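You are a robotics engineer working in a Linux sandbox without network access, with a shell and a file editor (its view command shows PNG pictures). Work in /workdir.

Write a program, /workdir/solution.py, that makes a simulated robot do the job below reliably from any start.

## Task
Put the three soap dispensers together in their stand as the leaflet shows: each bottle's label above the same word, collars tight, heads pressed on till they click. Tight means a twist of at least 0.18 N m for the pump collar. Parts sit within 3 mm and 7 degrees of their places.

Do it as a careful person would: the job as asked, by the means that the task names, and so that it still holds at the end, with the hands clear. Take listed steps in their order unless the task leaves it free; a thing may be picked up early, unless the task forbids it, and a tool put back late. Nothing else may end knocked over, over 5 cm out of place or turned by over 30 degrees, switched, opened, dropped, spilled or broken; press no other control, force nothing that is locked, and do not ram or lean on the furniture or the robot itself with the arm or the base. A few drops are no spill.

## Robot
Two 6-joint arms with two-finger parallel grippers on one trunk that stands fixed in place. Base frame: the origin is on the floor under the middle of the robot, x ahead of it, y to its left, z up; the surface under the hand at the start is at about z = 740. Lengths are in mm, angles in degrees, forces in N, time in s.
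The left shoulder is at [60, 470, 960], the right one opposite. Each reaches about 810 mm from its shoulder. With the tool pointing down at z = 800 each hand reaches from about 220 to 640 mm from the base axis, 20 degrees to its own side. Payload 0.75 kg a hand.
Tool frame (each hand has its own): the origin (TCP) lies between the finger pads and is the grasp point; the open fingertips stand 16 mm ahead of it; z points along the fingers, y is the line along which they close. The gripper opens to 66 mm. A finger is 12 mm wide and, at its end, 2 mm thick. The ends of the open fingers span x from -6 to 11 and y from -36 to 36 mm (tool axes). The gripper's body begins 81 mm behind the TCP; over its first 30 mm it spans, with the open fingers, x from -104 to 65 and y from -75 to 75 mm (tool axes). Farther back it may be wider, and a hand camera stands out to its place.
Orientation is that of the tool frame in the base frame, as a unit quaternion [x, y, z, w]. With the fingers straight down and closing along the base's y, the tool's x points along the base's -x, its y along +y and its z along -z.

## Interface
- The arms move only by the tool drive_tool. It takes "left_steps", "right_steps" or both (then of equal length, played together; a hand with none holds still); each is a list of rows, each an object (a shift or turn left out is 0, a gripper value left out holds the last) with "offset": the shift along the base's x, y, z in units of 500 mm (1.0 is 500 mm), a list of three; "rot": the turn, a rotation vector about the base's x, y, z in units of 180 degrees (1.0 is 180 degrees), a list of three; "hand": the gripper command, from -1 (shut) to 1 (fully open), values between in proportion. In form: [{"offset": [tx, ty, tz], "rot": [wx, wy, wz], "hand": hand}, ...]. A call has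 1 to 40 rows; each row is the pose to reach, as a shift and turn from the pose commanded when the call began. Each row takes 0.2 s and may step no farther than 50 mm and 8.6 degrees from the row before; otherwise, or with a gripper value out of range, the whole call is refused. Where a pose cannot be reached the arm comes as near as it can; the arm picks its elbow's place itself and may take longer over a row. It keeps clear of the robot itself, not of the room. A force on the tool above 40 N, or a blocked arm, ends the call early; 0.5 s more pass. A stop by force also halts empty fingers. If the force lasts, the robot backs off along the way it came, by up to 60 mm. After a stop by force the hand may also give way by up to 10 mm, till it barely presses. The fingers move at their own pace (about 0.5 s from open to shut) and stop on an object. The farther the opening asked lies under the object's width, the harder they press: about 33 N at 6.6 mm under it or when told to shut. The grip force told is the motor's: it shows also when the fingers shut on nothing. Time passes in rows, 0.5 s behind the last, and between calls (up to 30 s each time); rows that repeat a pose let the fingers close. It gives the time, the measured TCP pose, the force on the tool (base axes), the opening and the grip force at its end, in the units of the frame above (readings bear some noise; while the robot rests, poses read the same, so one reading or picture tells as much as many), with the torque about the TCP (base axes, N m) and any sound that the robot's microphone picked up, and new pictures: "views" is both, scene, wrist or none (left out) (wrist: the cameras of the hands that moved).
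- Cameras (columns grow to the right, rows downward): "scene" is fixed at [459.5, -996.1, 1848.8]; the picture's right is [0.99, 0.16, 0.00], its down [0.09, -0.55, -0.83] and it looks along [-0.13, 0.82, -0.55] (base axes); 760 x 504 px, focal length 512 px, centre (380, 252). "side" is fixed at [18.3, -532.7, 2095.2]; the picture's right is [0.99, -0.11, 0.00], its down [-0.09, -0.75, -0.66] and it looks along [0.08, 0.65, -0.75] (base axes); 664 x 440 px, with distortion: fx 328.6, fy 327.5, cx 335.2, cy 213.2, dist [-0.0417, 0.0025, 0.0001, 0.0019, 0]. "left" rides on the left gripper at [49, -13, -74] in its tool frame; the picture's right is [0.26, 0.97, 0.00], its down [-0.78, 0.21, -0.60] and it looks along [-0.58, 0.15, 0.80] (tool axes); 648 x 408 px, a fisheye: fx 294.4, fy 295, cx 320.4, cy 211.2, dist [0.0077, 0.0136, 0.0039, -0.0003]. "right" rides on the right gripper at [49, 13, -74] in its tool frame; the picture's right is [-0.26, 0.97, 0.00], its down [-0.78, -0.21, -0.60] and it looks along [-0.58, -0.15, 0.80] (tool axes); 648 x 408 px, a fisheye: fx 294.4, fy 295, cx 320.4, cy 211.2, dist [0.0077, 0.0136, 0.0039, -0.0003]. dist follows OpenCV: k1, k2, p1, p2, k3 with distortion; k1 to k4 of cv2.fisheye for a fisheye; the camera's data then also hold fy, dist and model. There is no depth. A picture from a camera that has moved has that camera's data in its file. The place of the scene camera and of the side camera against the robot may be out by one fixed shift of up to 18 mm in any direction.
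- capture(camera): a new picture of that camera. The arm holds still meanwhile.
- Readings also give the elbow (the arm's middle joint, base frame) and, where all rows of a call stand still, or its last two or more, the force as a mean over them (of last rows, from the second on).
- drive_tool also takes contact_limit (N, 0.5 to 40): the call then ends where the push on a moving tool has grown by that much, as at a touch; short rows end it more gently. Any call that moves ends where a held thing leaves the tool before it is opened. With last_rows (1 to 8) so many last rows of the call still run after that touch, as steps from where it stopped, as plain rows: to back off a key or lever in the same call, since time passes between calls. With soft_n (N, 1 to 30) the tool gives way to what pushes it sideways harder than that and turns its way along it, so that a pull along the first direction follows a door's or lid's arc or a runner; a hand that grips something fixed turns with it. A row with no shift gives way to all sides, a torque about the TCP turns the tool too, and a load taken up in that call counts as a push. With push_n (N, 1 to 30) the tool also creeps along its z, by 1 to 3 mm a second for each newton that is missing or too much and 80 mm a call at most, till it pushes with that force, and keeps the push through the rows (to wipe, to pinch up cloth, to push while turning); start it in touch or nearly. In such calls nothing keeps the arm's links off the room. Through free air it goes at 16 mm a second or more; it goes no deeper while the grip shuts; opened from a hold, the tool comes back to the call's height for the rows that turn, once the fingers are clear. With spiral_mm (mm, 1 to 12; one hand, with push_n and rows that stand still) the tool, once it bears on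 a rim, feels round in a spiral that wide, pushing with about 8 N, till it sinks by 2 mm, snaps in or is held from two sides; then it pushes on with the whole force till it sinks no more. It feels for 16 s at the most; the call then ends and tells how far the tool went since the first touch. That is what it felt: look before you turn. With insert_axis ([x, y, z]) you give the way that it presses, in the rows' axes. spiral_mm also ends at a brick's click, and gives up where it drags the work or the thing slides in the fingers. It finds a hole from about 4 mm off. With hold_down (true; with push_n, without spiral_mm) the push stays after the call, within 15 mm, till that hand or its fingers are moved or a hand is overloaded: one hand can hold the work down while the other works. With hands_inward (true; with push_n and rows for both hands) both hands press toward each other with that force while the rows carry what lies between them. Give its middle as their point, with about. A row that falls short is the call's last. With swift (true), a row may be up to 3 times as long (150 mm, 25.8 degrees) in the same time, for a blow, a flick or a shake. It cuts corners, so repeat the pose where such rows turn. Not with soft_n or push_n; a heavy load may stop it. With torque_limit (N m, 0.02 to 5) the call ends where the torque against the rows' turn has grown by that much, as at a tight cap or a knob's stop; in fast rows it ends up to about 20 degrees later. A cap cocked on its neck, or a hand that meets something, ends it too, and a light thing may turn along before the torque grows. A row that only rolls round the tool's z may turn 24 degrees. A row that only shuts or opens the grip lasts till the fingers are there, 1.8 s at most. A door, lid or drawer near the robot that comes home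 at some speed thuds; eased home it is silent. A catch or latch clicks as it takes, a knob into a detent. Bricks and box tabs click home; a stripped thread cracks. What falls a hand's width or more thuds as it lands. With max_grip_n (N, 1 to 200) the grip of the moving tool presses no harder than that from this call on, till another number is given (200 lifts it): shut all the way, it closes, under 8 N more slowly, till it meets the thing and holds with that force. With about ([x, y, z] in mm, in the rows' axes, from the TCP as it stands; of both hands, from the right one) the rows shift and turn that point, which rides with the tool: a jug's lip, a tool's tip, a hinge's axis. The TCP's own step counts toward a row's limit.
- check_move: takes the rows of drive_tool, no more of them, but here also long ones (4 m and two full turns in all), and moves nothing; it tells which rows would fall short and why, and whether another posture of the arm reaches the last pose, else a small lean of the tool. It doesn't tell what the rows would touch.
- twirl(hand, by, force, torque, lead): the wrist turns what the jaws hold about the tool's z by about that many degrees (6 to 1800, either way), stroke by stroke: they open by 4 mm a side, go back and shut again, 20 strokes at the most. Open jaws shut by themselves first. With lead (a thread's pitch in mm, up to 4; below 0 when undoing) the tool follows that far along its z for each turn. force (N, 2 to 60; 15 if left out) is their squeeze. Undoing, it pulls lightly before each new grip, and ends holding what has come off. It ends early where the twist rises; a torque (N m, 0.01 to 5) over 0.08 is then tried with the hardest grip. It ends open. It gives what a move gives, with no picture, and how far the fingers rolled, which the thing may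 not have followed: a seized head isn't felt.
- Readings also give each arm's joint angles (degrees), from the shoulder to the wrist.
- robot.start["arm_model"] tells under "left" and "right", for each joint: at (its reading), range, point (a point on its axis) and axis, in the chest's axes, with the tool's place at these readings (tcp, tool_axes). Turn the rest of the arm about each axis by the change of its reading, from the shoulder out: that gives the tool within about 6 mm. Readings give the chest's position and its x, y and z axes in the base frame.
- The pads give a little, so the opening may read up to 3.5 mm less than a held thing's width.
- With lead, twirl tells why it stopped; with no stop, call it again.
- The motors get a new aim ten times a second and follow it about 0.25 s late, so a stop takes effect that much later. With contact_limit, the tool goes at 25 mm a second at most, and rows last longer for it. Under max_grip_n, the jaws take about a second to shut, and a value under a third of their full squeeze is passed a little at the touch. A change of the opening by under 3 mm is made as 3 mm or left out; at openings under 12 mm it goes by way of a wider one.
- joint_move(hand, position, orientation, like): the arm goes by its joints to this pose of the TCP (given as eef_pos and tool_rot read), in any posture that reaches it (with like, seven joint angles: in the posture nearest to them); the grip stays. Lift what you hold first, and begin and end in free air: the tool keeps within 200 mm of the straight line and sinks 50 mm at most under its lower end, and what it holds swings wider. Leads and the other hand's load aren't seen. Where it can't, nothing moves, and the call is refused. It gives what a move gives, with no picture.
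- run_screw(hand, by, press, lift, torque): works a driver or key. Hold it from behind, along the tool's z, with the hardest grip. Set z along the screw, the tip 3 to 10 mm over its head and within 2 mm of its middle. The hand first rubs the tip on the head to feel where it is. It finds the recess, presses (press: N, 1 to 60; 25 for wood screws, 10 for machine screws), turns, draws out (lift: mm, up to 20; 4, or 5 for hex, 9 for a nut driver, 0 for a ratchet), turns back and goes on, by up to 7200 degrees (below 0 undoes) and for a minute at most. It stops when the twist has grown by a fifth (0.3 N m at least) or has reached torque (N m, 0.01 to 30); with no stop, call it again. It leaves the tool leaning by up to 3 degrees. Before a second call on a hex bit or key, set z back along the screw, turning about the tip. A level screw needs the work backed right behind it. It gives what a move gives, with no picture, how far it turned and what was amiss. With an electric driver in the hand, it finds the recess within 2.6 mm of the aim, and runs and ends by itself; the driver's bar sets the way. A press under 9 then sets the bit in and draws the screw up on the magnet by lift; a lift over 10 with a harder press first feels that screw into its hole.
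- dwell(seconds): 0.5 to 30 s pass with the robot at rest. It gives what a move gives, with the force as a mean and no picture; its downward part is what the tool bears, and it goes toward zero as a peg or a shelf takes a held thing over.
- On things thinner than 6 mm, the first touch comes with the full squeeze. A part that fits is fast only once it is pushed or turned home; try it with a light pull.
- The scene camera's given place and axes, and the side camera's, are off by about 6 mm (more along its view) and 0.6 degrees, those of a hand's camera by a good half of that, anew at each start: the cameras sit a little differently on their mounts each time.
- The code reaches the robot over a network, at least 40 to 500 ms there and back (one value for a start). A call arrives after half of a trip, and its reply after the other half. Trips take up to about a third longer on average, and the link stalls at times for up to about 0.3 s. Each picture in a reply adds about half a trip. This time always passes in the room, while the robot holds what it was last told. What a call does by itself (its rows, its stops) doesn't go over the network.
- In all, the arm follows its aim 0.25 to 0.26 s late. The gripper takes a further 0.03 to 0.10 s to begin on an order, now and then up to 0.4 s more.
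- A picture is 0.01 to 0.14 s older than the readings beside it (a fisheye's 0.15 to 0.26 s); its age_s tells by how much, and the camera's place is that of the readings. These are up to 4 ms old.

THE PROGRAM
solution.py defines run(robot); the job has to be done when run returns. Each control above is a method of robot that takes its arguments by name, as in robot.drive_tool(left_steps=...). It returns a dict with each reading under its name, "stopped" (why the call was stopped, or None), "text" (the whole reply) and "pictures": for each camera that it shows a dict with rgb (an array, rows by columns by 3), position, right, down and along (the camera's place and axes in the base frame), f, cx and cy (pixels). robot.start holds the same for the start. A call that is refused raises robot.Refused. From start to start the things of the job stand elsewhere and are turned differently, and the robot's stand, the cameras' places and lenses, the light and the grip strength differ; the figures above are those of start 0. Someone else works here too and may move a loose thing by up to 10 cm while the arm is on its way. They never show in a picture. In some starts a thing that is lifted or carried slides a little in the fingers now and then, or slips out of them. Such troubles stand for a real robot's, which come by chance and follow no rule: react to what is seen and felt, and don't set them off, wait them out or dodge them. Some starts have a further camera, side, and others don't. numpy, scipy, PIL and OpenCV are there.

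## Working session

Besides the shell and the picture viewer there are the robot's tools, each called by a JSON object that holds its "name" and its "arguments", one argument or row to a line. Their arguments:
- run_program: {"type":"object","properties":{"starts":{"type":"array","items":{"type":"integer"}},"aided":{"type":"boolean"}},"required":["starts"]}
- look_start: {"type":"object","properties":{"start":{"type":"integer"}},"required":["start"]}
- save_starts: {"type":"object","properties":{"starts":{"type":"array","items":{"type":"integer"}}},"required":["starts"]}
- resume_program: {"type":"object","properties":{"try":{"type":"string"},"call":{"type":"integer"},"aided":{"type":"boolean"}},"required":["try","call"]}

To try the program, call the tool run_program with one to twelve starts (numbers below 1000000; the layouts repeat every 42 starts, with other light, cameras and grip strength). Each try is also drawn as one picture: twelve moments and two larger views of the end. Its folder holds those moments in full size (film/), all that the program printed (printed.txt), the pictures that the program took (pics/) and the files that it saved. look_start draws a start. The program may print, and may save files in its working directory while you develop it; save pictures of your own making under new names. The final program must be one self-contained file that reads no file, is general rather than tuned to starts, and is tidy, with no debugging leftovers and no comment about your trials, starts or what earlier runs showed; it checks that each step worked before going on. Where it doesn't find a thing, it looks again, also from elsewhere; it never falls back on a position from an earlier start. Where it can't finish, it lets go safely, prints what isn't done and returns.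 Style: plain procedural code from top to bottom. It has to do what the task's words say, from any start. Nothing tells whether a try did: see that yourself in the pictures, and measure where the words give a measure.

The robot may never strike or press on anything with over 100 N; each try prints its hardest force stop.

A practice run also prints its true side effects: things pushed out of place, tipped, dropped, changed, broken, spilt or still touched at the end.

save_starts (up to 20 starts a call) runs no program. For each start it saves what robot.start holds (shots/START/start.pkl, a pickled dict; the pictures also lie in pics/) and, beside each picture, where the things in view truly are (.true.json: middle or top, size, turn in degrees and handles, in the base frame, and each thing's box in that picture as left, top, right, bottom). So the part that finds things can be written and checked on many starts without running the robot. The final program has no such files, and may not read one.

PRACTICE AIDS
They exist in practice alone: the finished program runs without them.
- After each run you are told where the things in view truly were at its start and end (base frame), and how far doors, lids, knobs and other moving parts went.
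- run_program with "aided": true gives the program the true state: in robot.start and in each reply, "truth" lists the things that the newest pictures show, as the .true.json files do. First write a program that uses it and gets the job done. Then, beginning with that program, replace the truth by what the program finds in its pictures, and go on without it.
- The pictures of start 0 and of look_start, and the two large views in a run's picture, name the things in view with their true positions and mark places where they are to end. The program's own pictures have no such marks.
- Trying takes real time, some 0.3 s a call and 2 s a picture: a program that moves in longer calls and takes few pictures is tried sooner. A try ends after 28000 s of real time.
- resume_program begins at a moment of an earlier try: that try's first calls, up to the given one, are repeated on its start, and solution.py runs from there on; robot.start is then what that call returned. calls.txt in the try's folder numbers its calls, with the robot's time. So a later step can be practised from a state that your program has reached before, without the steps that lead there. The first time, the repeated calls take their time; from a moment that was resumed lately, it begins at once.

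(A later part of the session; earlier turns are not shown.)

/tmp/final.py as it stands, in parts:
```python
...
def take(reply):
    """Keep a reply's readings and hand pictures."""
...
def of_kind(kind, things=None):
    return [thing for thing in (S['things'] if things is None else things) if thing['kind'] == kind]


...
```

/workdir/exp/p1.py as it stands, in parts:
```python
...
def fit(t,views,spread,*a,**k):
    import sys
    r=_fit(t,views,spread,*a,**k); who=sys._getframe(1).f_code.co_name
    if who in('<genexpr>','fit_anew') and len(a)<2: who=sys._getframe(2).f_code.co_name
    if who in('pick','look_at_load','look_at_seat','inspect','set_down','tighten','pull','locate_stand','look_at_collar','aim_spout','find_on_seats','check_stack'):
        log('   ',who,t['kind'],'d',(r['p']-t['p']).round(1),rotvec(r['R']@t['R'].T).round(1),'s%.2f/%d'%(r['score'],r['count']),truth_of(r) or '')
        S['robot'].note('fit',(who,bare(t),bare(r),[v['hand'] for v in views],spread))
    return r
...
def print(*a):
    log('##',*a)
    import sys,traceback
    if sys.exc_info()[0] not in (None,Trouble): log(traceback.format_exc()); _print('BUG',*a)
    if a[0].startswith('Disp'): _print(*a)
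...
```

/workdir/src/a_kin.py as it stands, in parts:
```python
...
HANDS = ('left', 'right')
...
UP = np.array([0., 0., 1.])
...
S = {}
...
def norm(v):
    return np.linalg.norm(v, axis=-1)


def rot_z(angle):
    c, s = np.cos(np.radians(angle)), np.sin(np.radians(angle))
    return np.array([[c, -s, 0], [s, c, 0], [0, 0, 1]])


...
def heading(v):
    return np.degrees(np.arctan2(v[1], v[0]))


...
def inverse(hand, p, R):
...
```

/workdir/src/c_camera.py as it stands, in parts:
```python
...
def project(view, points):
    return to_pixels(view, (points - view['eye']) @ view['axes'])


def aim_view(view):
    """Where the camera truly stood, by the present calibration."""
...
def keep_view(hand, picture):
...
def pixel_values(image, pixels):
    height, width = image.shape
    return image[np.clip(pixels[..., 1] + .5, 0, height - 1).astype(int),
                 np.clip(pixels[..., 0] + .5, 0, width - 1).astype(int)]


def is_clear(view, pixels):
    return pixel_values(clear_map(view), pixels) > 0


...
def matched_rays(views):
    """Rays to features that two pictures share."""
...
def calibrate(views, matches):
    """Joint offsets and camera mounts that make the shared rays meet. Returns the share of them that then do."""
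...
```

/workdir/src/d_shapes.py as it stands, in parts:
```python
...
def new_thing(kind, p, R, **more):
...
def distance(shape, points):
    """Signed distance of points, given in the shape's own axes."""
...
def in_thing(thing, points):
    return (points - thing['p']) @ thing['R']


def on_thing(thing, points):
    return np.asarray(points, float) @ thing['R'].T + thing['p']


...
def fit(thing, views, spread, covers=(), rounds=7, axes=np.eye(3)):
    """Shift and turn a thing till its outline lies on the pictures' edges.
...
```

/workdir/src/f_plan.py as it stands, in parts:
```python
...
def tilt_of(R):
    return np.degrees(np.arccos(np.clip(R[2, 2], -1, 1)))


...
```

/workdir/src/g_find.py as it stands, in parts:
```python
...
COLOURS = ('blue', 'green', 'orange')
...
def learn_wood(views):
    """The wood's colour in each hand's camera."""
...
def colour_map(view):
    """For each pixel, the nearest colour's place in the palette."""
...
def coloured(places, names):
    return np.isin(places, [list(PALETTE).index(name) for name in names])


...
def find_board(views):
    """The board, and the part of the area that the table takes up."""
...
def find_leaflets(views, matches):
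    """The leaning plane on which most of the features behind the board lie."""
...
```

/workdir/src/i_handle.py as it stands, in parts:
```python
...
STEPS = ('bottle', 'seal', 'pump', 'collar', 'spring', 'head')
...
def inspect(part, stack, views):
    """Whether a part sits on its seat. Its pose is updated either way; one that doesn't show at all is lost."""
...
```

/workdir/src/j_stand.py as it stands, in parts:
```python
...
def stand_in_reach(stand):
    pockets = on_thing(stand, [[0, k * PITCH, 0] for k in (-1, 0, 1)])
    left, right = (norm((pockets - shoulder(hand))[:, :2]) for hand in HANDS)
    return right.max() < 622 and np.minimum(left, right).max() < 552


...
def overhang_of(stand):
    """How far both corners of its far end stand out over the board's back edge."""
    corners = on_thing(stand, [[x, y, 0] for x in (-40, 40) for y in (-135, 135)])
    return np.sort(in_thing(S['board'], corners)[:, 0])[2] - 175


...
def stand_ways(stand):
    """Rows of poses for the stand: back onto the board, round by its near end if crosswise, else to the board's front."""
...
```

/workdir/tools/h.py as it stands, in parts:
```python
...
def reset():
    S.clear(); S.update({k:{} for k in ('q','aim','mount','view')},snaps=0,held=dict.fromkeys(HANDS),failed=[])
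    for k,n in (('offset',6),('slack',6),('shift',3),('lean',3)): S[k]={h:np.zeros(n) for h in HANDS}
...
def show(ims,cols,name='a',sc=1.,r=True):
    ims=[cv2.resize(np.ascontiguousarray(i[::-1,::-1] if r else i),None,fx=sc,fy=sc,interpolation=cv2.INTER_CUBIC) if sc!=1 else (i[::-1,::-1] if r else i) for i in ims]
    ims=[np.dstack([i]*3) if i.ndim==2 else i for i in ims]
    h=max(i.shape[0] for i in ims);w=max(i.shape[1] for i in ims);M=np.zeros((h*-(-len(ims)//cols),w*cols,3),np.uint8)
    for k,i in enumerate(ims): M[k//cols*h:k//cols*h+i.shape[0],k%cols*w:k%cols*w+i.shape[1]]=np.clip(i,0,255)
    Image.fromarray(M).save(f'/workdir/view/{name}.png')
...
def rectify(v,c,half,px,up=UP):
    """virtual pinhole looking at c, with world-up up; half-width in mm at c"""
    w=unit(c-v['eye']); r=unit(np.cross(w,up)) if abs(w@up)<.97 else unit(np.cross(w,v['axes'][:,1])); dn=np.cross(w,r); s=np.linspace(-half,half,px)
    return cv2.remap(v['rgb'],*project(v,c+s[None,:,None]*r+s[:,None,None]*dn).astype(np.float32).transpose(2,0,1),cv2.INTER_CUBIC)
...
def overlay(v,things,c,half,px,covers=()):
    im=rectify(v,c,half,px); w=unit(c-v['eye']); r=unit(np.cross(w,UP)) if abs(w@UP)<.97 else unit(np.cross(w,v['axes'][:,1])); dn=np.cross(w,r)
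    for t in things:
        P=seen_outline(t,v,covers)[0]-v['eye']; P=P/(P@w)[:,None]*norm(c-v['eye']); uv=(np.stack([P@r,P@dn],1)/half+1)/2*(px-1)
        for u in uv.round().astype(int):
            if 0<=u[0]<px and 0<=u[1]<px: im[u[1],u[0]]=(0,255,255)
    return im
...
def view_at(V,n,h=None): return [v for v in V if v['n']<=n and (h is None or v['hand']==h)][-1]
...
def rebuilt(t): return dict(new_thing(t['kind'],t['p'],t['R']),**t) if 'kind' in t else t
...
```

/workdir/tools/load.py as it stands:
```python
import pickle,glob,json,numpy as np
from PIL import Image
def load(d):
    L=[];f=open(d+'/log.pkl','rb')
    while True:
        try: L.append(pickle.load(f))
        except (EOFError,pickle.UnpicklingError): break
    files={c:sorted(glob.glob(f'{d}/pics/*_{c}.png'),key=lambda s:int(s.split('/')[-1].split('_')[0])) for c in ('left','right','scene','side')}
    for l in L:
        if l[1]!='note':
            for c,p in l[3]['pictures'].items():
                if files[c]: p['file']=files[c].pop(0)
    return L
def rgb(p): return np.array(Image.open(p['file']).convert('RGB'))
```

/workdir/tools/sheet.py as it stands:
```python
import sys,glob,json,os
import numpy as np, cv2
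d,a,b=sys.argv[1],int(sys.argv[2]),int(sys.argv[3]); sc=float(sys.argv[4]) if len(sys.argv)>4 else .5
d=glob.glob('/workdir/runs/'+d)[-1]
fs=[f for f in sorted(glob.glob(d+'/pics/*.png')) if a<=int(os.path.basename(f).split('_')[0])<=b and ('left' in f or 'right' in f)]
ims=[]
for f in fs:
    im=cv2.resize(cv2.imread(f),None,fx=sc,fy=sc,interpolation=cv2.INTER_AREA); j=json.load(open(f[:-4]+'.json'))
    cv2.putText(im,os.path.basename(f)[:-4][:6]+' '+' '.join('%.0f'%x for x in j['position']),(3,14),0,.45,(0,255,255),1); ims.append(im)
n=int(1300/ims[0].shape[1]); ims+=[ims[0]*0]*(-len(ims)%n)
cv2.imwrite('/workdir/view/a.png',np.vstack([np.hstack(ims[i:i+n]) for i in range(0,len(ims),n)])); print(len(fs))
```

```bash
cd /workdir; cat tools/h.py | cut -c1-220; python tools/sheet.py 026_start1359 10 75 .4
```

```text
import sys,pickle,json,time,os,glob
os.environ['OPENBLAS_NUM_THREADS']='1'
for _f in sorted(glob.glob('/workdir/src/*.py')): exec(compile(open(_f).read(),_f,'exec'))
exec(open('/workdir/tools/load.py').read())
np.set_printoptions(precision=2,suppress=True,linewidth=200)
def reset():
    S.clear(); S.update({k:{} for k in ('q','aim','mount','view')},snaps=0,held=dict.fromkeys(HANDS),failed=[])
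    for k,n in (('offset',6),('slack',6),('shift',3),('lean',3)): S[k]={h:np.zeros(n) for h in HANDS}
def replay(d,upto=10**9,frm=0):
    reset(); V=[]; L=load(d)
    for l in L:
        if l[1]=='note' or l[0]>upto: continue
        o=l[3]
        if 'left_eef_pos' not in o: continue
        for c,p in o['pictures'].items():
            if c in HANDS: p['rgb']=rgb(p)
        take(o)
        for h in HANDS:
            if h in o['pictures']: v=S['view'][h]; v['n']=l[0]; v['file']=o['pictures'][h]['file']; V.append(v)
    return L,V
def truths(L):
    T={}
    for l in L:
        if l[1]!='note':
            for t in l[3].get('truth') or []: T.setdefault((t['name'],tuple(t['centre'])),t)
    return list(T.values())
def show(ims,cols,name='a',sc=1.,r=True):
    ims=[cv2.resize(np.ascontiguousarray(i[::-1,::-1] if r else i),None,fx=sc,fy=sc,interpolation=cv2.INTER_CUBIC) if sc!=1 else (i[::-1,::-1] if r else i) for i in ims]
    ims=[np.dstack([i]*3) if i.ndim==2 else i for i in ims]
    h=max(i.shape[0] for i in ims);w=max(i.shape[1] for i in ims);M=np.zeros((h*-(-len(ims)//cols),w*cols,3),np.uint8)
    for k,i in enumerate(ims): M[k//cols*h:k//cols*h+i.shape[0],k%cols*w:k%cols*w+i.shape[1]]=np.clip(i,0,255)
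    Image.fromarray(M).save(f'/workdir/view/{name}.png')
def calibrated(d,upto=10**9,nsurvey=10):
    L,V=replay(d,upto); f=d+'/cal.pkl'
    if os.path.exists(f): S.update(pickle.load(open(f,'rb')))
    else:
        Vs=[v for v in V if v['n']<=nsurvey]; calibrate(Vs,matched_rays(Vs)); pickle.dump({k:S[k] for k in ('offset','shift','lean')},open(f,'wb'))
    for v in V: aim_view(v)
    return L,V
def rectify(v,c,half,px,up=UP):
    """virtual pinhole looking at c, with world-up up; half-width in mm at c"""
    w=unit(c-v['eye']); r=unit(np.cross(w,up)) if abs(w@up)<.97 else unit(np.cross(w,v['axes'][:,1])); dn=np.cross(w,r); s=np.linspace(-half,half,px)
    return cv2.remap(v['rgb'],*project(v,c+s[None,:,None]*r+s[:,None,None]*dn).astype(np.float32).transpose(2,0,1),cv2.INTER_CUBIC)
KIND={'seal':'seal','collar':'collar','spring':'spring','head':'head','soap':'pump','bottle':'bottle','stand':'stand'}
def from_truth(t):
    k=[v for n,v in KIND.items() if n in t['name']][0]; p=np.array(t['centre'],float); p[2]=t['foot_top_z'][0] if k!='pump' else t['foot_top_z'][1]-29
    yaw=(t['yaw'] or 0)+(-90 if k in('stand','bottle','head') else 0)
    return new_thing(k,p,rot_z(yaw))
def overlay(v,things,c,half,px,covers=()):
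    im=rectify(v,c,half,px); w=unit(c-v['eye']); r=unit(np.cross(w,UP)) if abs(w@UP)<.97 else unit(np.cross(w,v['axes'][:,1])); dn=np.cross(w,r)
    for t in things:
        P=seen_outline(t,v,covers)[0]-v['eye']; P=P/(P@w)[:,None]*norm(c-v['eye']); uv=(np.stack([P@r,P@dn],1)/half+1)/2*(px-1)
        for u in uv.round().astype(int):
            if 0<=u[0]<px and 0<=u[1]<px: im[u[1],u[0]]=(0,255,255)
    return im
def logged(d):
    L,V=replay(d); S.update([l[3] for l in L if l[1]=='note' and l[2]=='cal'][0])
    for v in V: aim_view(v)
    return L,V
def view_at(V,n,h=None): return [v for v in V if v['n']<=n and (h is None or v['hand']==h)][-1]
def survey_of(d):
    """calibrated survey views and the start's truth"""
    r=int(os.path.basename(d)[:3])
    if r==8: L,V=calibrated(d,12,12); n=12
    elif r==9: L,V=calibrated(d,10,12); n=10
    else:
        n=[l[0] for l in load(d) if l[1]=='note' and l[2]=='cal'][0]; L,V=replay(d,n); S.update([l[3] for l in L if l[1]=='note' and l[2]=='cal'][0])
        for v in V: aim_view(v)
    T=[]
    for t in truths([l for l in L if l[0]<=n]):
        if not any(u['name']==t['name'] and norm(np.subtract(u['centre'],t['centre']))<6 for u in T): T.append(t)
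    return V,T
def all_runs():
    D={}
    for d in sorted(glob.glob('/workdir/runs/0*')):
        if 8<=int(os.path.basename(d)[:3])<=14: D.setdefault(int(d.split('start')[1])%42,[]).append(d)
    return D
def rebuilt(t): return dict(new_thing(t['kind'],t['p'],t['R']),**t) if 'kind' in t else t
def searched(d):
    """log, all views, with the run's calibration and room"""
    L,V=replay(d); S.update([l[3] for l in L if l[1]=='note' and l[2]=='cal'][0]); S['things']=[]
    for v in V: aim_view(v)
    return L,V
def true_near(L,n,p,r=30):
    for l in L[::-1]:
        if l[1]!='note' and l[0]<=n:
            c=[t for t in l[3].get('truth') or [] if norm(np.subtract(t['centre'],p)[:2])<r and 'leaflet' not in t['name'] and 'board' not in t['name']]
            if c: return min(c,key=lambda t:norm(np.subtract(t['centre'],p)[:2]))
def scene_at(d,n):
    """state of a run at its last search up to call n"""
    reset(); L=load(d); sc=[l[3] for l in L if l[1]=='note' and l[2] in('scene','end') and l[0]<=n][-1]
    S.update(sc); S['things']=[rebuilt(t) for t in sc['things']]; S.update(failed=[],empty=[],troubles=0)
    st=of_kind('stand')[0]; S['stacks']=[sorted([t for t in S['things'] if t['kind'] in STEPS and norm((t['p']-on_thing(st,[0,k*PITCH,0]))[:2])<9],key=lambda t:STEPS.index(t['kind'])) for k in(-1,0,1)]
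    return L
def why(t,tilts=None):
    others=standing_things([t]); c=on_thing(t,contact_on_thing(t))
    for h in HANDS:
        for tilt in tilts or TILTS+STEEP_TILTS*is_tilted(t):
            best=None
            for yaw in GRIP_YAWS.get(t['kind'],SPINS):
                R=t['R']@tool_frame(yaw,tilt); r=raised(t,c,R); q=joints_for(h,c+r*UP,R,contact_on_tool(t),2); q2=joints_for(h,c+r*UP+45*approach(t,R),R,contact_on_tool(t),2)
                if q is None or q2 is None: continue
                a,b=clearance(h,q,wide_gap(t),others); a2,b2=clearance(h,q2,66,others); k=min(b,b2,8)-r
                if best is None or k>best[0]: best=k,'%s tilt %d yaw %d raised %.1f ground %.1f beside %.1f %.1f q3 %.0f q5 %.0f'%(h[0],tilt,yaw,r,a,b,b2,q[2],q[4])
            if best: print('   ',best[1])
25
```

View /workdir/view/a.png

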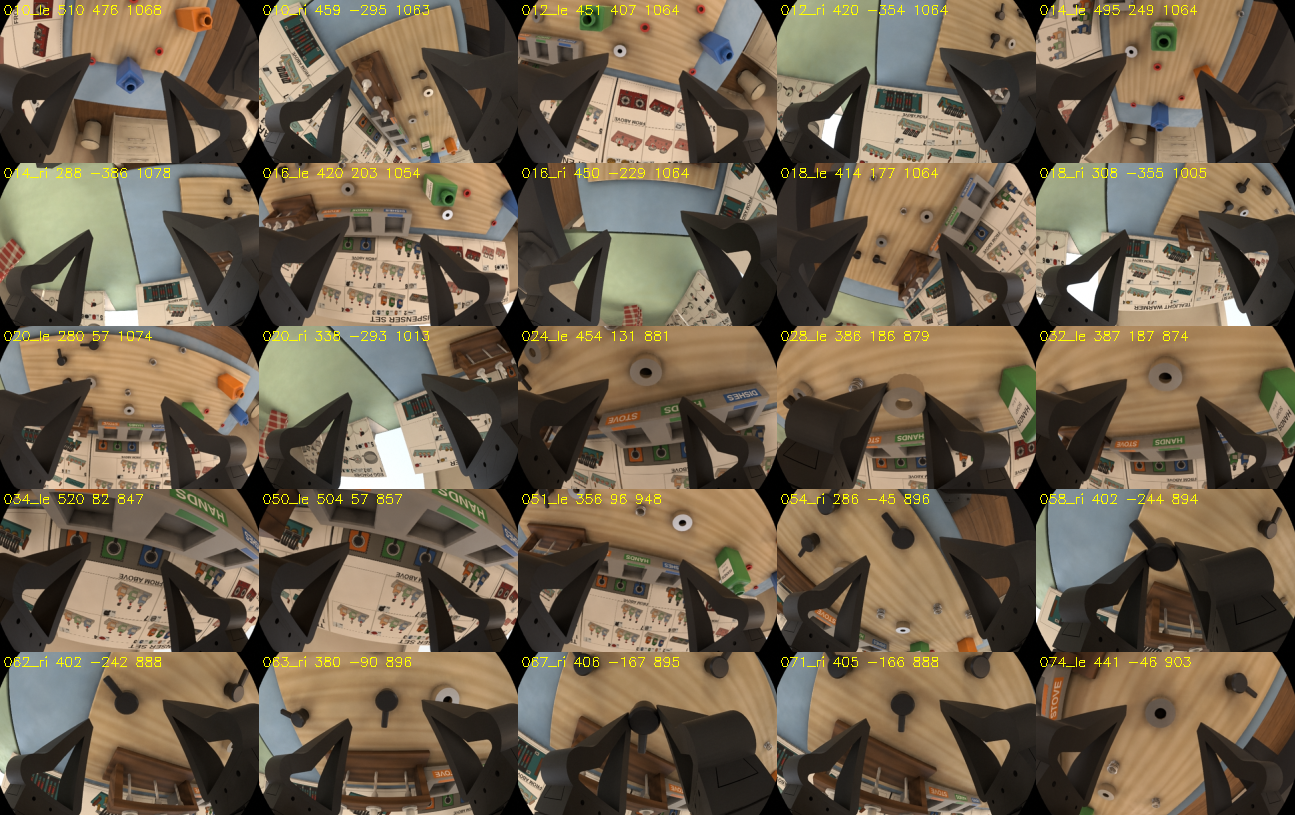

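```bash
cd /workdir; ls runs/026_start1359/pics | grep png | head -30 | tr '\n' ' '; head -24 runs/026_start1359/calls.txt | awk '{printf "%s:%s ",$1,$2}'; python tools/sheet.py 026_start1359 76 200 .33
```

```text
000_left.png 000_right.png 000_scene.png 000_side.png 001_left.png 001_right.png 002_left.png 002_right.png 004_left.png 004_right.png 006_left.png 006_right.png 010_left.png 010_right.png 012_left.png 012_right.png 014_left.png 014_right.png 016_left.png 016_right.png 018_left.png 018_right.png 020_left.png 020_right.png 024_left.png 028_left.png 032_left.png 034_left.png 050_left.png 051_left.png 1:2.3 2:5.7 3:11.6 4:17.3 5:22.9 6:27.9 7:33.8 8:39.5 9:46.1 10:53.5 11:58.9 12:91.6 13:95.2 14:97.4 15:99.5 16:103.0 17:106.3 18:107.8 19:109.8 20:114.4 21:116.7 22:118.8 23:119.9 24:121.0 36
```

View /workdir/view/a.png

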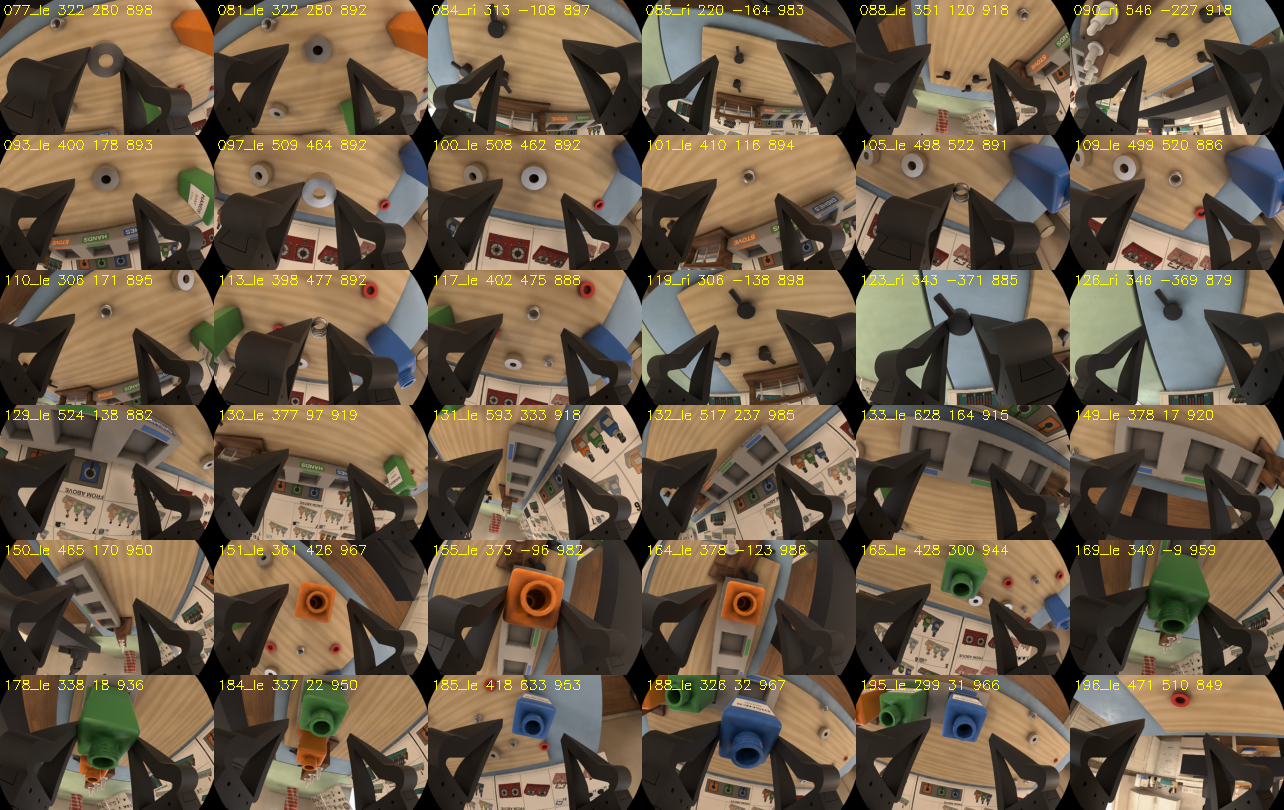

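```bash
cd /workdir; cat > /tmp/hook.py <<'E'
exec(open('/workdir/tools/h.py').read())
for f in sorted(glob.glob('/tmp/scene*.pkl'),key=lambda f:int(f[10:-4])):
    reset(); SC=pickle.load(open(f,'rb')); S.update({k:SC[k] for k in('board','leaflets','table')}); S['things']=[rebuilt(t) for t in SC['things']]
    st,rack=of_kind('stand')[0],of_kind('rack')[0]
    ways=stand_ways(st); way=min(ways,key=way_cost)
    gaps=[distance(rack['shape'], in_thing(rack, on_thing(g, g['skin'] * [1, 1, .1]))).min() for g in way]
    print(f[10:-4],st['p'].round(),'yaw %.0f'%heading(st['R'][:,0]),'over %.0f'%overhang_of(st),'rack',rack['p'].round(),'gaps %.0f %.0f'%(gaps[0],min(gaps)),'reach',stand_in_reach(st))
E
python /tmp/hook.py; for d in runs/0*; do n=${d##*start}; if [ $((n%42)) = 15 ]; then echo $d; grep -h "PULL" $d/dev.txt 2>/dev/null| cut -c1-200; fi; done
cat > tools/clean.py <<'E'
exec(open('/workdir/tools/h.py').read())
def clean_run(d,nsurvey=20):
    d=glob.glob('/workdir/runs/'+d)[-1]; st=pickle.load(open('/workdir/shots/%s/start.pkl'%d.split('start')[1],'rb'))
    reset(); S.update(wood={},things=[],surveys=1,empty=[],stacks=[[],[],[]],unseated=[],lost=[]); take(st); V=[]
    for f in sorted(glob.glob(d+'/pics/*.json')):
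        n,h=os.path.basename(f)[:-5].split('_')[:2]
        if h not in HANDS: continue
        j=json.load(open(f)); axes=Rotation.from_matrix(np.array([j['right'],j['down'],j['along']]).T).as_matrix(); R=axes@S['mount'][h][1].T
        S['q'][h]=inverse(h,np.array(j['position'])-R@S['mount'][h][0],R); j['rgb']=np.array(Image.open(f[:-4]+'png').convert('RGB')); keep_view(h,j); S['view'][h]['n']=int(n); V.append(S['view'][h])
    V.sort(key=lambda v:v['n']); Vs=V[:22]; f=d+'/cal.pkl'
    if os.path.exists(f): S.update(pickle.load(open(f,'rb')))
    else:
        m=matched_rays(Vs); print('cal',calibrate(Vs,m)); learn_wood(Vs); find_board(Vs); find_leaflets(Vs,m); pickle.dump({k:S[k] for k in ('offset','shift','lean','wood','board','table','leaflets')},open(f,'wb'))
    for v in V: aim_view(v)
    return V
def say(t): return '%s %s yaw %.0f tilt %.1f s%.2f/%d'%(t['kind'],t['p'].round(1),heading(t['R'][:,0]),tilt_of(t['R']),t['score'],t['count']) if 'kind' in t else '-'
E
cat > /tmp/p69.py <<'E'
exec(open('/workdir/tools/clean.py').read())
V=clean_run('026_start1369'); vs=[view_at(V,n) for n in (189,190,191)]
b=fit(new_thing('bottle',[313,39,764],rot_z(178)),vs,[6,6,3,0,0,2]); print(say(b))
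s=fit(new_thing('seal',b['p']+100.6*UP,np.eye(3)),[view_at(V,182)],[2,2,1,0,0,0]); print(say(s))
p=new_thing('pump',b['p']+109.6*UP,np.eye(3)); cov=[b,dict(s,p=b['p']+100.6*UP)]
ims=[]
for w in ([vs[0]],[vs[1]],[vs[2]],vs):
    r=fit(p,w,[1.8,1.8,2.5,0,0,0],cov); r2=fit(p,w,[3,3,6,12,12,0],cov); print(say(r),say(r2))
    if len(w)==1: ims+=[rectify(w[0],p['p']+8*UP,35,300),overlay(w[0],[r],p['p']+8*UP,35,300,cov)]
show(ims[::2]+ims[1::2],3,r=False)
E
python /tmp/p69.py
```

```text
0 [570. 177. 748.] yaw 165 over -47 rack [545. -90. 748.] gaps 31 29 reach False
1 [466. 190. 753.] yaw 170 over -144 rack [ 550. -108.  752.] gaps 68 51 reach False
2 [519. 141. 752.] yaw 179 over -75 rack [ 555. -150.  752.] gaps 60 40 reach False
3 [504. -19. 749.] yaw 180 over -74 rack [ 542. -309.  749.] gaps 60 52 reach False
4 [512. 240. 755.] yaw -5 over -92 rack [551. -87. 754.] gaps 94 26 reach False
5 [465. -75. 751.] yaw 179 over -75 rack [ 498. -366.  751.] gaps 61 61 reach False
6 [470. -32. 752.] yaw 179 over -75 rack [ 502. -323.  752.] gaps 60 55 reach False
7 [508. 159. 752.] yaw 179 over -74 rack [ 541. -131.  751.] gaps 60 37 reach False
8 [587. 264. 755.] yaw 7 over -4 rack [ 542. -109.  754.] gaps 139 118 reach False
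10 [506. 107. 756.] yaw -90 over 4 rack [566. -93. 755.] gaps 64 39 reach False
11 [447.  70. 753.] yaw -17 over -137 rack [ 506. -213.  752.] gaps 50 50 reach False
12 [519. 219. 755.] yaw 177 over -75 rack [545. -73. 755.] gaps 61 32 reach False
13 [523.  39. 750.] yaw 4 over -60 rack [ 541. -213.  750.] gaps 21 21 reach False
15 [608. 137. 749.] yaw -180 over 12 rack [ 561. -114.  749.] gaps 20 -3 reach False
17 [525. -21. 751.] yaw 6 over -23 rack [ 512. -329.  751.] gaps 76 69 reach False
18 [516. 179. 751.] yaw 180 over -75 rack [ 553. -111.  750.] gaps 60 35 reach False
21 [583. 105. 750.] yaw 13 over -44 rack [ 561. -246.  750.] gaps 116 115 reach False
22 [555. 216. 751.] yaw -179 over -77 rack [602. -74. 750.] gaps 61 59 reach False
24 [475. 328. 748.] yaw -174 over -117 rack [542. -31. 748.] gaps 130 37 reach False
28 [511.  85. 751.] yaw -179 over -75 rack [ 557. -205.  751.] gaps 62 49 reach False
29 [551. 206. 750.] yaw 25 over -52 rack [ 550. -113.  750.] gaps 84 40 reach False
30 [566. 119. 750.] yaw 178 over -74 rack [ 594. -172.  749.] gaps 60 41 reach False
31 [514. -71. 752.] yaw 92 over 25 rack [ 548. -324.  752.] gaps 118 118 reach False
32 [418. 201. 755.] yaw -86 over -85 rack [ 561. -123.  753.] gaps 196 62 reach False
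33 [567. 134. 751.] yaw 180 over -74 rack [ 605. -156.  750.] gaps 60 40 reach False
35 [521. 150. 751.] yaw 178 over -75 rack [ 550. -142.  751.] gaps 61 38 reach False
36 [503.  66. 750.] yaw -179 over -74 rack [ 547. -225.  750.] gaps 62 33 reach False
37 [518. -66. 750.] yaw -179 over -74 rack [ 560. -355.  750.] gaps 60 60 reach False
39 [521. 207. 757.] yaw -179 over -76 rack [566. -83. 757.] gaps 60 33 reach False
40 [512.  86. 752.] yaw -180 over -75 rack [ 554. -205.  752.] gaps 61 48 reach False
41 [479.  91. 754.] yaw 178 over -75 rack [ 509. -200.  753.] gaps 60 21 reach False
runs/009_start57
runs/014_start855
runs/016_start1023
97 344s PULL stand [607.2 137.  749.7] yaw -179 tilt 0 ('T', [612, 137], -89.0, 0, [752.0, 786.0]) s0.60 to stand [330.6 -48.  749.7] yaw -180 tilt 0
runs/025_start1317
19 115s PULL stand [607.5 137.1 751.1] yaw -180 tilt 0 ('T', [612, 137], -89.0, 0, [752.0, 786.0]) s0.55 to stand [581.5  97.7 751.1] yaw 176 tilt 0
90 326s PULL stand [593.9 117.  753.4] yaw 179 tilt 0 ('T', [599, 116], -91.0, 0, [752.0, 786.0]) s0.50 to stand [331.  -48.  753.4] yaw -180 tilt 0
runs/026_start1359
cal 0.6326454500248633
bottle [314.1  36.7 763.1] yaw 177 tilt 0.0 s0.52/529
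seal [312.8  36.4 863.7] yaw 0 tilt 0.0 s0.67/133
pump [312.9  35.6 874. ] yaw 0 tilt 0.0 s0.56/163 pump [312.8  35.3 873.9] yaw -0 tilt 1.4 s0.57/161
pump [312.7  35.3 874. ] yaw 0 tilt 0.0 s0.50/158 pump [312.3  35.2 870.6] yaw -1 tilt 13.4 s0.51/126
pump [314.6  36.1 874.7] yaw 0 tilt 0.0 s0.47/154 pump [312.8  36.6 872.5] yaw 1 tilt 14.8 s0.43/122
pump [313.8  36.6 872.2] yaw 0 tilt 0.0 s0.43/383 pump [313.3  35.8 871.2] yaw -0 tilt 6.5 s0.46/375
```

View /workdir/view/a.png

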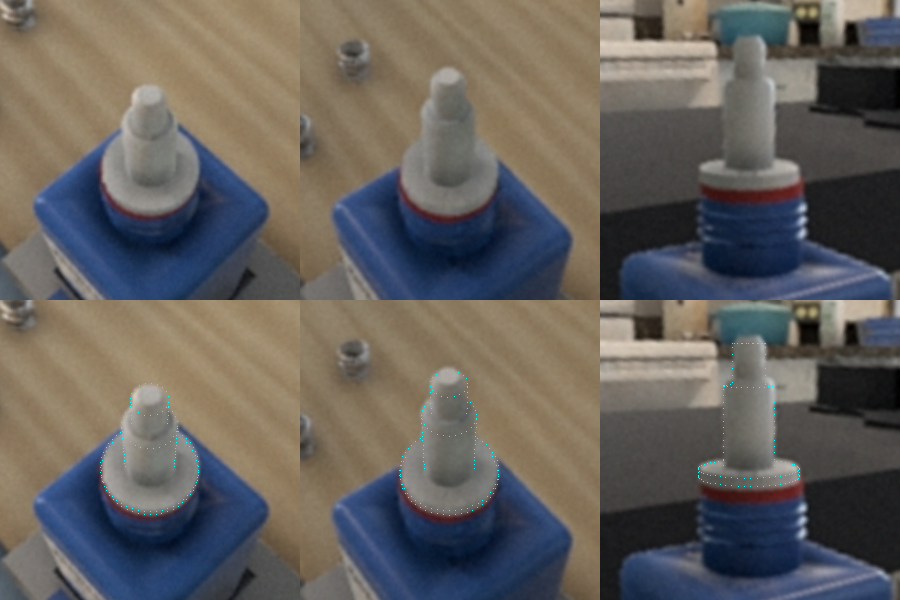

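```bash
cd /workdir; cat > /tmp/p69.py <<'E'
exec(open('/workdir/tools/clean.py').read())
V=clean_run('026_start1369'); vs=[view_at(V,n) for n in (189,190,191)]
st=fit(new_thing('stand',[310,-52,751],rot_z(178)),[view_at(V,n) for n in (115,)],[4,4,1,0,0,1]); print(say(st))
for n in (129,170,175,182): print(n,view_at(V,n)['hand'],view_at(V,n)['eye'].round())
b=new_thing('bottle',[313,38,763],rot_z(178))
for n in (129,170):
    b=fit(b,[view_at(V,n)],[1.8,1.8,1.5,0,0,1],[st]); print(n,say(b))
s=new_thing('seal',b['p']+100.6*UP,np.eye(3))
for n in (175,182):
    s=fit(s,[view_at(V,n)],[1.8,1.8,2.5 if n==175 else 1.2,0,0,0],[st,b]); print(n,say(s))
_fit=fit
def fit(t,v,sp,*a,**k):
    r=_fit(t,v,sp,*a,**k); print('    ',len(v),np.array(sp),say(r)); return r
def look_round(*a): return vs[1:]
for dz in (0,-4,4,8):
    p=new_thing('pump',s['p']+(9+dz)*UP,np.eye(3),clicked=False); S['things']=[st,b,s,p]
    try: print(dz,inspect(p,[b,s,p],vs[:1]))
    except Trouble as t: print(t)
E
python /tmp/p69.py; sed -n 125,160p runs/026_start1369/calls.txt | awk '{printf "%s:%s ",$1,$2}'
```

```text
stand [310. -52. 751.] yaw 178 tilt 0.0 s0.00/0
129 left [307.  79. 960.]
170 left [296.  44. 977.]
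175 left [284.  70. 999.]
182 right [ 265.  -14. 1045.]
129 bottle [314.1  34.2 766.5] yaw 178 tilt 0.0 s0.66/200
170 bottle [313.1  35.4 766.4] yaw 178 tilt 0.0 s0.69/127
175 seal [313.3  35.4 867.8] yaw 0 tilt 0.0 s0.78/133
182 seal [311.7  35.4 867.6] yaw 0 tilt 0.0 s0.71/119
     1 [1.8 1.8 2.5 0.  0.  0. ] pump [311.8  34.7 875.8] yaw 0 tilt 0.0 s0.51/131
     1 [1.5 1.5 3.  6.  6.  0. ] pump [312.3  34.9 874.6] yaw -0 tilt 1.5 s0.50/122
     1 [ 3  3  6 12 12  0] pump [312.3  34.6 875.6] yaw -8 tilt 25.7 s0.36/144
0 True
     1 [1.8 1.8 2.5 0.  0.  0. ] pump [313.1  36.  873.6] yaw 0 tilt 0.0 s0.36/77
     1 [1.5 1.5 3.  6.  6.  0. ] pump [312.9  35.4 871.2] yaw -0 tilt 8.1 s0.38/77
     1 [ 3  3  6 12 12  0] pump [310.7  34.6 867.1] yaw -1 tilt 21.9 s0.30/73
     3 [1.8 1.8 2.5 0.  0.  0. ] pump [313.7  36.7 872.2] yaw 0 tilt 0.0 s0.35/246
     3 [1.5 1.5 3.  6.  6.  0. ] pump [312.1  34.6 875.8] yaw 0 tilt 1.7 s0.44/411
     3 [ 3  3  6 12 12  0] pump [313.8  33.  871. ] yaw 0 tilt 18.2 s0.30/297
-4 False
     1 [1.8 1.8 2.5 0.  0.  0. ] pump [311.7  34.5 876.4] yaw 0 tilt 0.0 s0.56/163
     1 [1.5 1.5 3.  6.  6.  0. ] pump [312.   34.6 875.9] yaw -0 tilt 0.7 s0.53/137
     1 [ 3  3  6 12 12  0] pump [312.8  35.3 874.1] yaw 0 tilt 2.1 s0.39/95
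4 True
     1 [1.8 1.8 2.5 0.  0.  0. ] pump [311.5  34.3 877.1] yaw 0 tilt 0.0 s0.55/163
     1 [1.5 1.5 3.  6.  6.  0. ] pump [311.8  34.5 876.5] yaw 0 tilt 0.7 s0.56/162
     1 [ 3  3  6 12 12  0] pump [312.3  34.9 874.8] yaw 0 tilt 1.5 s0.50/123
8 True
125:408.0 126:410.1 127:411.5 128:413.0 129:414.6 130:416.6 131:422.7 132:425.1 133:426.3 134:428.3 135:434.0 136:436.1 137:437.6 138:439.0 139:440.7 140:442.7 141:449.6 142:454.0 143:456.3 144:457.9 145:460.5 146:464.6 147:466.2 148:467.6 149:470.5 150:473.1 151:474.5 152:476.9 153:479.7 154:485.1 155:489.6 156:496.4 157:500.7 158:506.7 159:516.4 160:520.8 
```

```bash
cd /workdir; python - <<'E'
import glob,json,os
for f in sorted(glob.glob('/workdir/runs/026_start1371/pics/*.json')):
    n=int(os.path.basename(f).split('_')[0])
    if n>170 and n<290: print(os.path.basename(f)[:6],[round(x) for x in json.load(open(f))['position']],end='; ')
E
python tools/sheet.py 026_start1371 175 275 .4
```

```text
173_le [300, 50, 980]; 182_le [287, 71, 1002]; 185_ri [487, -124, 952]; 189_ri [259, -46, 1030]; 196_ri [275, -24, 986]; 197_ri [267, -32, 995]; 198_ri [449, -50, 909]; 199_ri [488, -156, 966]; 204_ri [266, -180, 1046]; 212_ri [274, -179, 1001]; 213_ri [272, -211, 992]; 214_ri [454, -231, 905]; 216_ri [284, -167, 1017]; 220_ri [294, -158, 1060]; 230_ri [284, -167, 1013]; 231_ri [272, -212, 992]; 232_ri [453, -232, 907]; 233_ri [284, -167, 1017]; 238_ri [293, -158, 1058]; 245_ri [285, -167, 1012]; 246_ri [584, -158, 980]; 250_ri [297, -74, 1058]; 258_ri [296, -87, 1012]; 260_le [520, 179, 852]; 263_le [245, -82, 978]; 274_le [257, -91, 962]; 276_ri [284, -171, 996]; 25
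```

View /workdir/view/a.png

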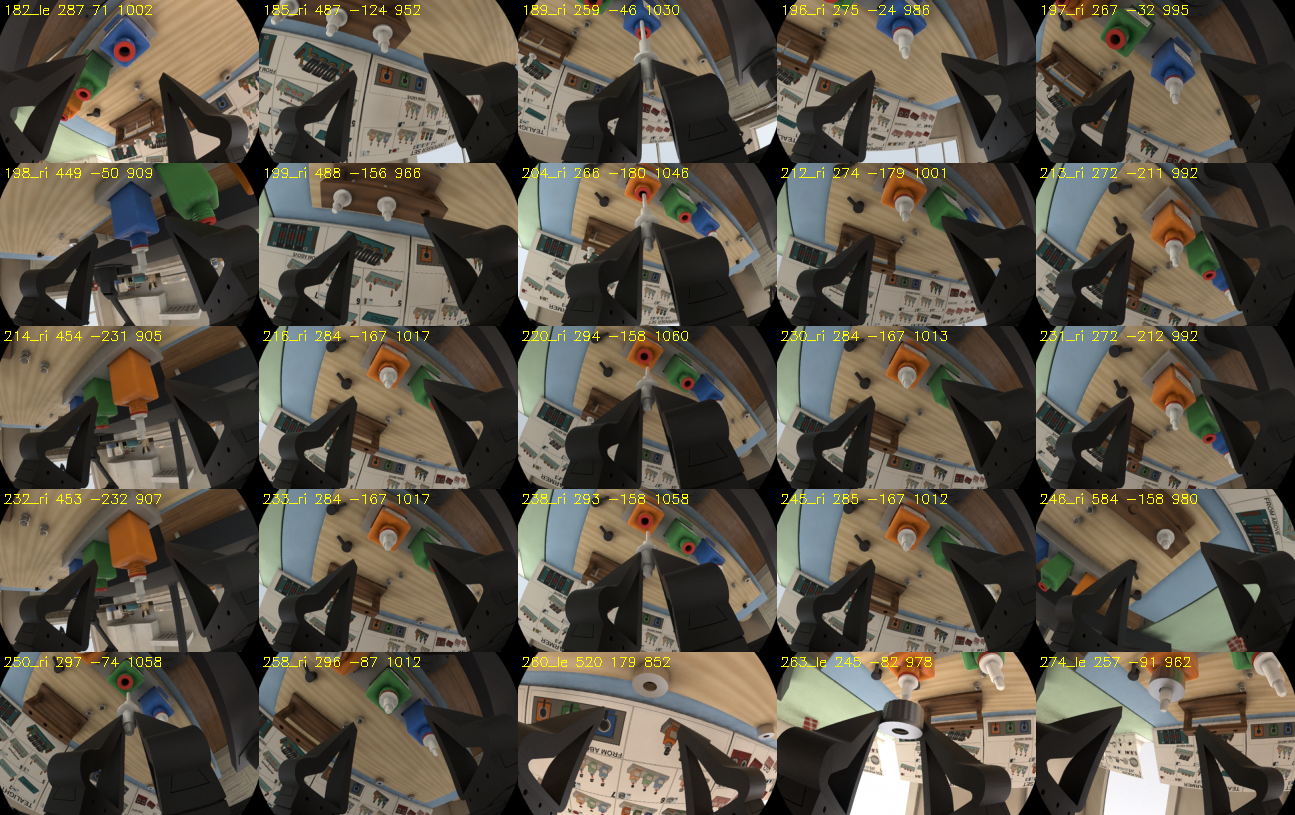

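```bash
cd /workdir; cat > /tmp/pi.py <<'E'
exec(open('/workdir/tools/clean.py').read())
out=[]
for d in sys.argv[2:]:
    L=load(d); cal=[l[3] for l in L if l[1]=='note' and l[2]=='cal'][0]
    known={}; last=-9
    def view_n(n):
        l=[l for l in L if l[1]!='note' and l[0]<=n and any(h in l[3].get('pictures',{}) for h in HANDS)][-1]; o=l[3]
        h=[h for h in HANDS if h in o['pictures']][0]; o['pictures'][h]['rgb']=rgb(o['pictures'][h]); take(o); v=S['view'][h]; v['n']=l[0]; return v
    reset(); S.update(cal); S['things']=[]
    for l in L:
        if l[1]=='note' and l[2]=='fit':
            who,t,r,hands,spread=l[3]
            if who in('inspect','look_at_seat') and spread[3]==0 and t['kind'] in ('bottle','seal','pump') and t['p'][2]>757:
                cov=[u for k,u in known.items() if norm((u['p']-t['p'])[:2])<12 and STEPS.index(u['kind'])<STEPS.index(t['kind'])]
                if len(hands)==1 and (t['kind']!='bottle' or who=='look_at_seat'):
                    v=view_n(l[0]); v.pop('clear',None); out.append((d,l[0],who,t,r,[bare for bare in cov],v,dict(S['wood'])))
                for k in [k for k,u in known.items() if u['kind']==t['kind'] and norm((u['p']-t['p'])[:2])<12]: del known[k]
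                known[l[0],t['kind']]=r
pickle.dump(out,open(sys.argv[1],'wb')); print(len(out))
E
(timeout 550 python /tmp/pi.py /tmp/pi1.pkl $(ls -d runs/022_* runs/021_*) &  timeout 550 python /tmp/pi.py /tmp/pi2.pkl $(ls -d runs/024_* runs/023_*); wait); ls -la /tmp/pi?.pkl
```

```text
180
285
-rw-r--r-- 1 agent agent 143142836 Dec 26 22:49 /tmp/pi1.pkl
-rw-r--r-- 1 agent agent 226652475 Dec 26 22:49 /tmp/pi2.pkl
```

```bash
cd /workdir; cat > /tmp/pi2.py <<'E'
exec(open('/workdir/tools/clean.py').read())
D=pickle.load(open('/tmp/pi1.pkl','rb'))+pickle.load(open('/tmp/pi2.pkl','rb'))
reset(); S['board']=new_thing('board',[400,0,752],np.eye(3)); S['board']['shape']={'blocks':[((0,0,-6),(1750,4400,6),1)]}
def inside_board(p): return np.full(np.shape(p)[:-1],100.)
import collections
R=collections.defaultdict(list)
ring=np.array([rot_z(a)[:,0] for a in range(0,360,20)])
def shares(p,v):
    px=project(v,p+9.7*ring); pl=pixel_values(colour_map(v),px)[is_clear(v,px)]
    return [coloured(pl,n).mean() if len(pl) else -1 for n in (['red'],['grey','table','wood'],COLOURS,['brown','black'])]+[len(pl)]
for d,n,who,t,r,cov,v,wood in D:
    S['wood']=wood; cov=[rebuilt(c) for c in cov]; t=rebuilt(t); r=rebuilt(r); low=[dict(c,p=c['p']-5*UP) for c in cov]
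    top={'bottle':107,'seal':9,'pump':1.8}[t['kind']]
    R['col',t['kind'],who].append(shares(r['p']+top*UP,v))
    if t['kind']=='pump' and who=='inspect':
        R['pump'].append([fit(dict(t,p=t['p']+dz*UP),[v],[1.8,1.8,2.5,0,0,0],c)['score'] for c in (cov,low) for dz in (0,-3,3)])
    if t['kind']=='seal' and who=='inspect':
        p=new_thing('pump',r['p']+9*UP,np.eye(3)); R['nopump'].append([fit(p,[v],[1.8,1.8,2.5,0,0,0],c)['score'] for c in (cov+[r],low+[dict(r,p=r['p']-5*UP)])])
for k,a in R.items():
    a=np.array(a); print(k,len(a)); print(np.percentile(a,[0,2,10,50,90,98,100],axis=0).T)
E
python /tmp/pi2.py
```

```text
('col', 'bottle', 'look_at_seat') 105
[[ 0.    0.    0.    0.    0.    0.    0.  ]
 [ 0.    0.    0.    0.    0.06  0.06  0.06]
 [ 0.44  0.72  0.89  1.    1.    1.    1.  ]
 [ 0.    0.    0.    0.    0.09  0.28  0.56]
 [18.   18.   18.   18.   18.   18.   18.  ]]
('col', 'seal', 'inspect') 72
[[ 1.  1.  1.  1.  1.  1.  1.]
 [ 0.  0.  0.  0.  0.  0.  0.]
 [ 0.  0.  0.  0.  0.  0.  0.]
 [ 0.  0.  0.  0.  0.  0.  0.]
 [18. 18. 18. 18. 18. 18. 18.]]
nopump 72
[[0.27 0.29 0.38 0.49 0.61 0.71 0.72]
 [0.33 0.33 0.39 0.49 0.61 0.71 0.72]]
('col', 'seal', 'look_at_seat') 105
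[[ 0.56  0.61  0.67  0.89  1.    1.    1.  ]
 [ 0.    0.    0.    0.11  0.31  0.39  0.44]
 [ 0.    0.    0.    0.    0.    0.    0.  ]
 [ 0.    0.    0.    0.    0.06  0.06  0.11]
 [18.   18.   18.   18.   18.   18.   18.  ]]
('col', 'pump', 'inspect') 72
[[ 0.  0.  0.  0.  0.  0.  0.]
 [ 1.  1.  1.  1.  1.  1.  1.]
 [ 0.  0.  0.  0.  0.  0.  0.]
 [ 0.  0.  0.  0.  0.  0.  0.]
 [18. 18. 18. 18. 18. 18. 18.]]
pump 72
[[0.47 0.5  0.55 0.6  0.66 0.68 0.7 ]
 [0.35 0.39 0.42 0.57 0.64 0.67 0.67]
 [0.5  0.51 0.55 0.61 0.66 0.68 0.7 ]
 [0.5  0.52 0.55 0.61 0.66 0.68 0.7 ]
 [0.49 0.51 0.55 0.61 0.66 0.68 0.7 ]
 [0.5  0.52 0.55 0.61 0.66 0.68 0.7 ]]
('col', 'pump', 'look_at_seat') 111
[[ 0.  0.  0.  0.  0.  0.  0.]
 [ 1.  1.  1.  1.  1.  1.  1.]
 [ 0.  0.  0.  0.  0.  0.  0.]
 [ 0.  0.  0.  0.  0.  0.  0.]
 [18. 18. 18. 18. 18. 18. 18.]]
```

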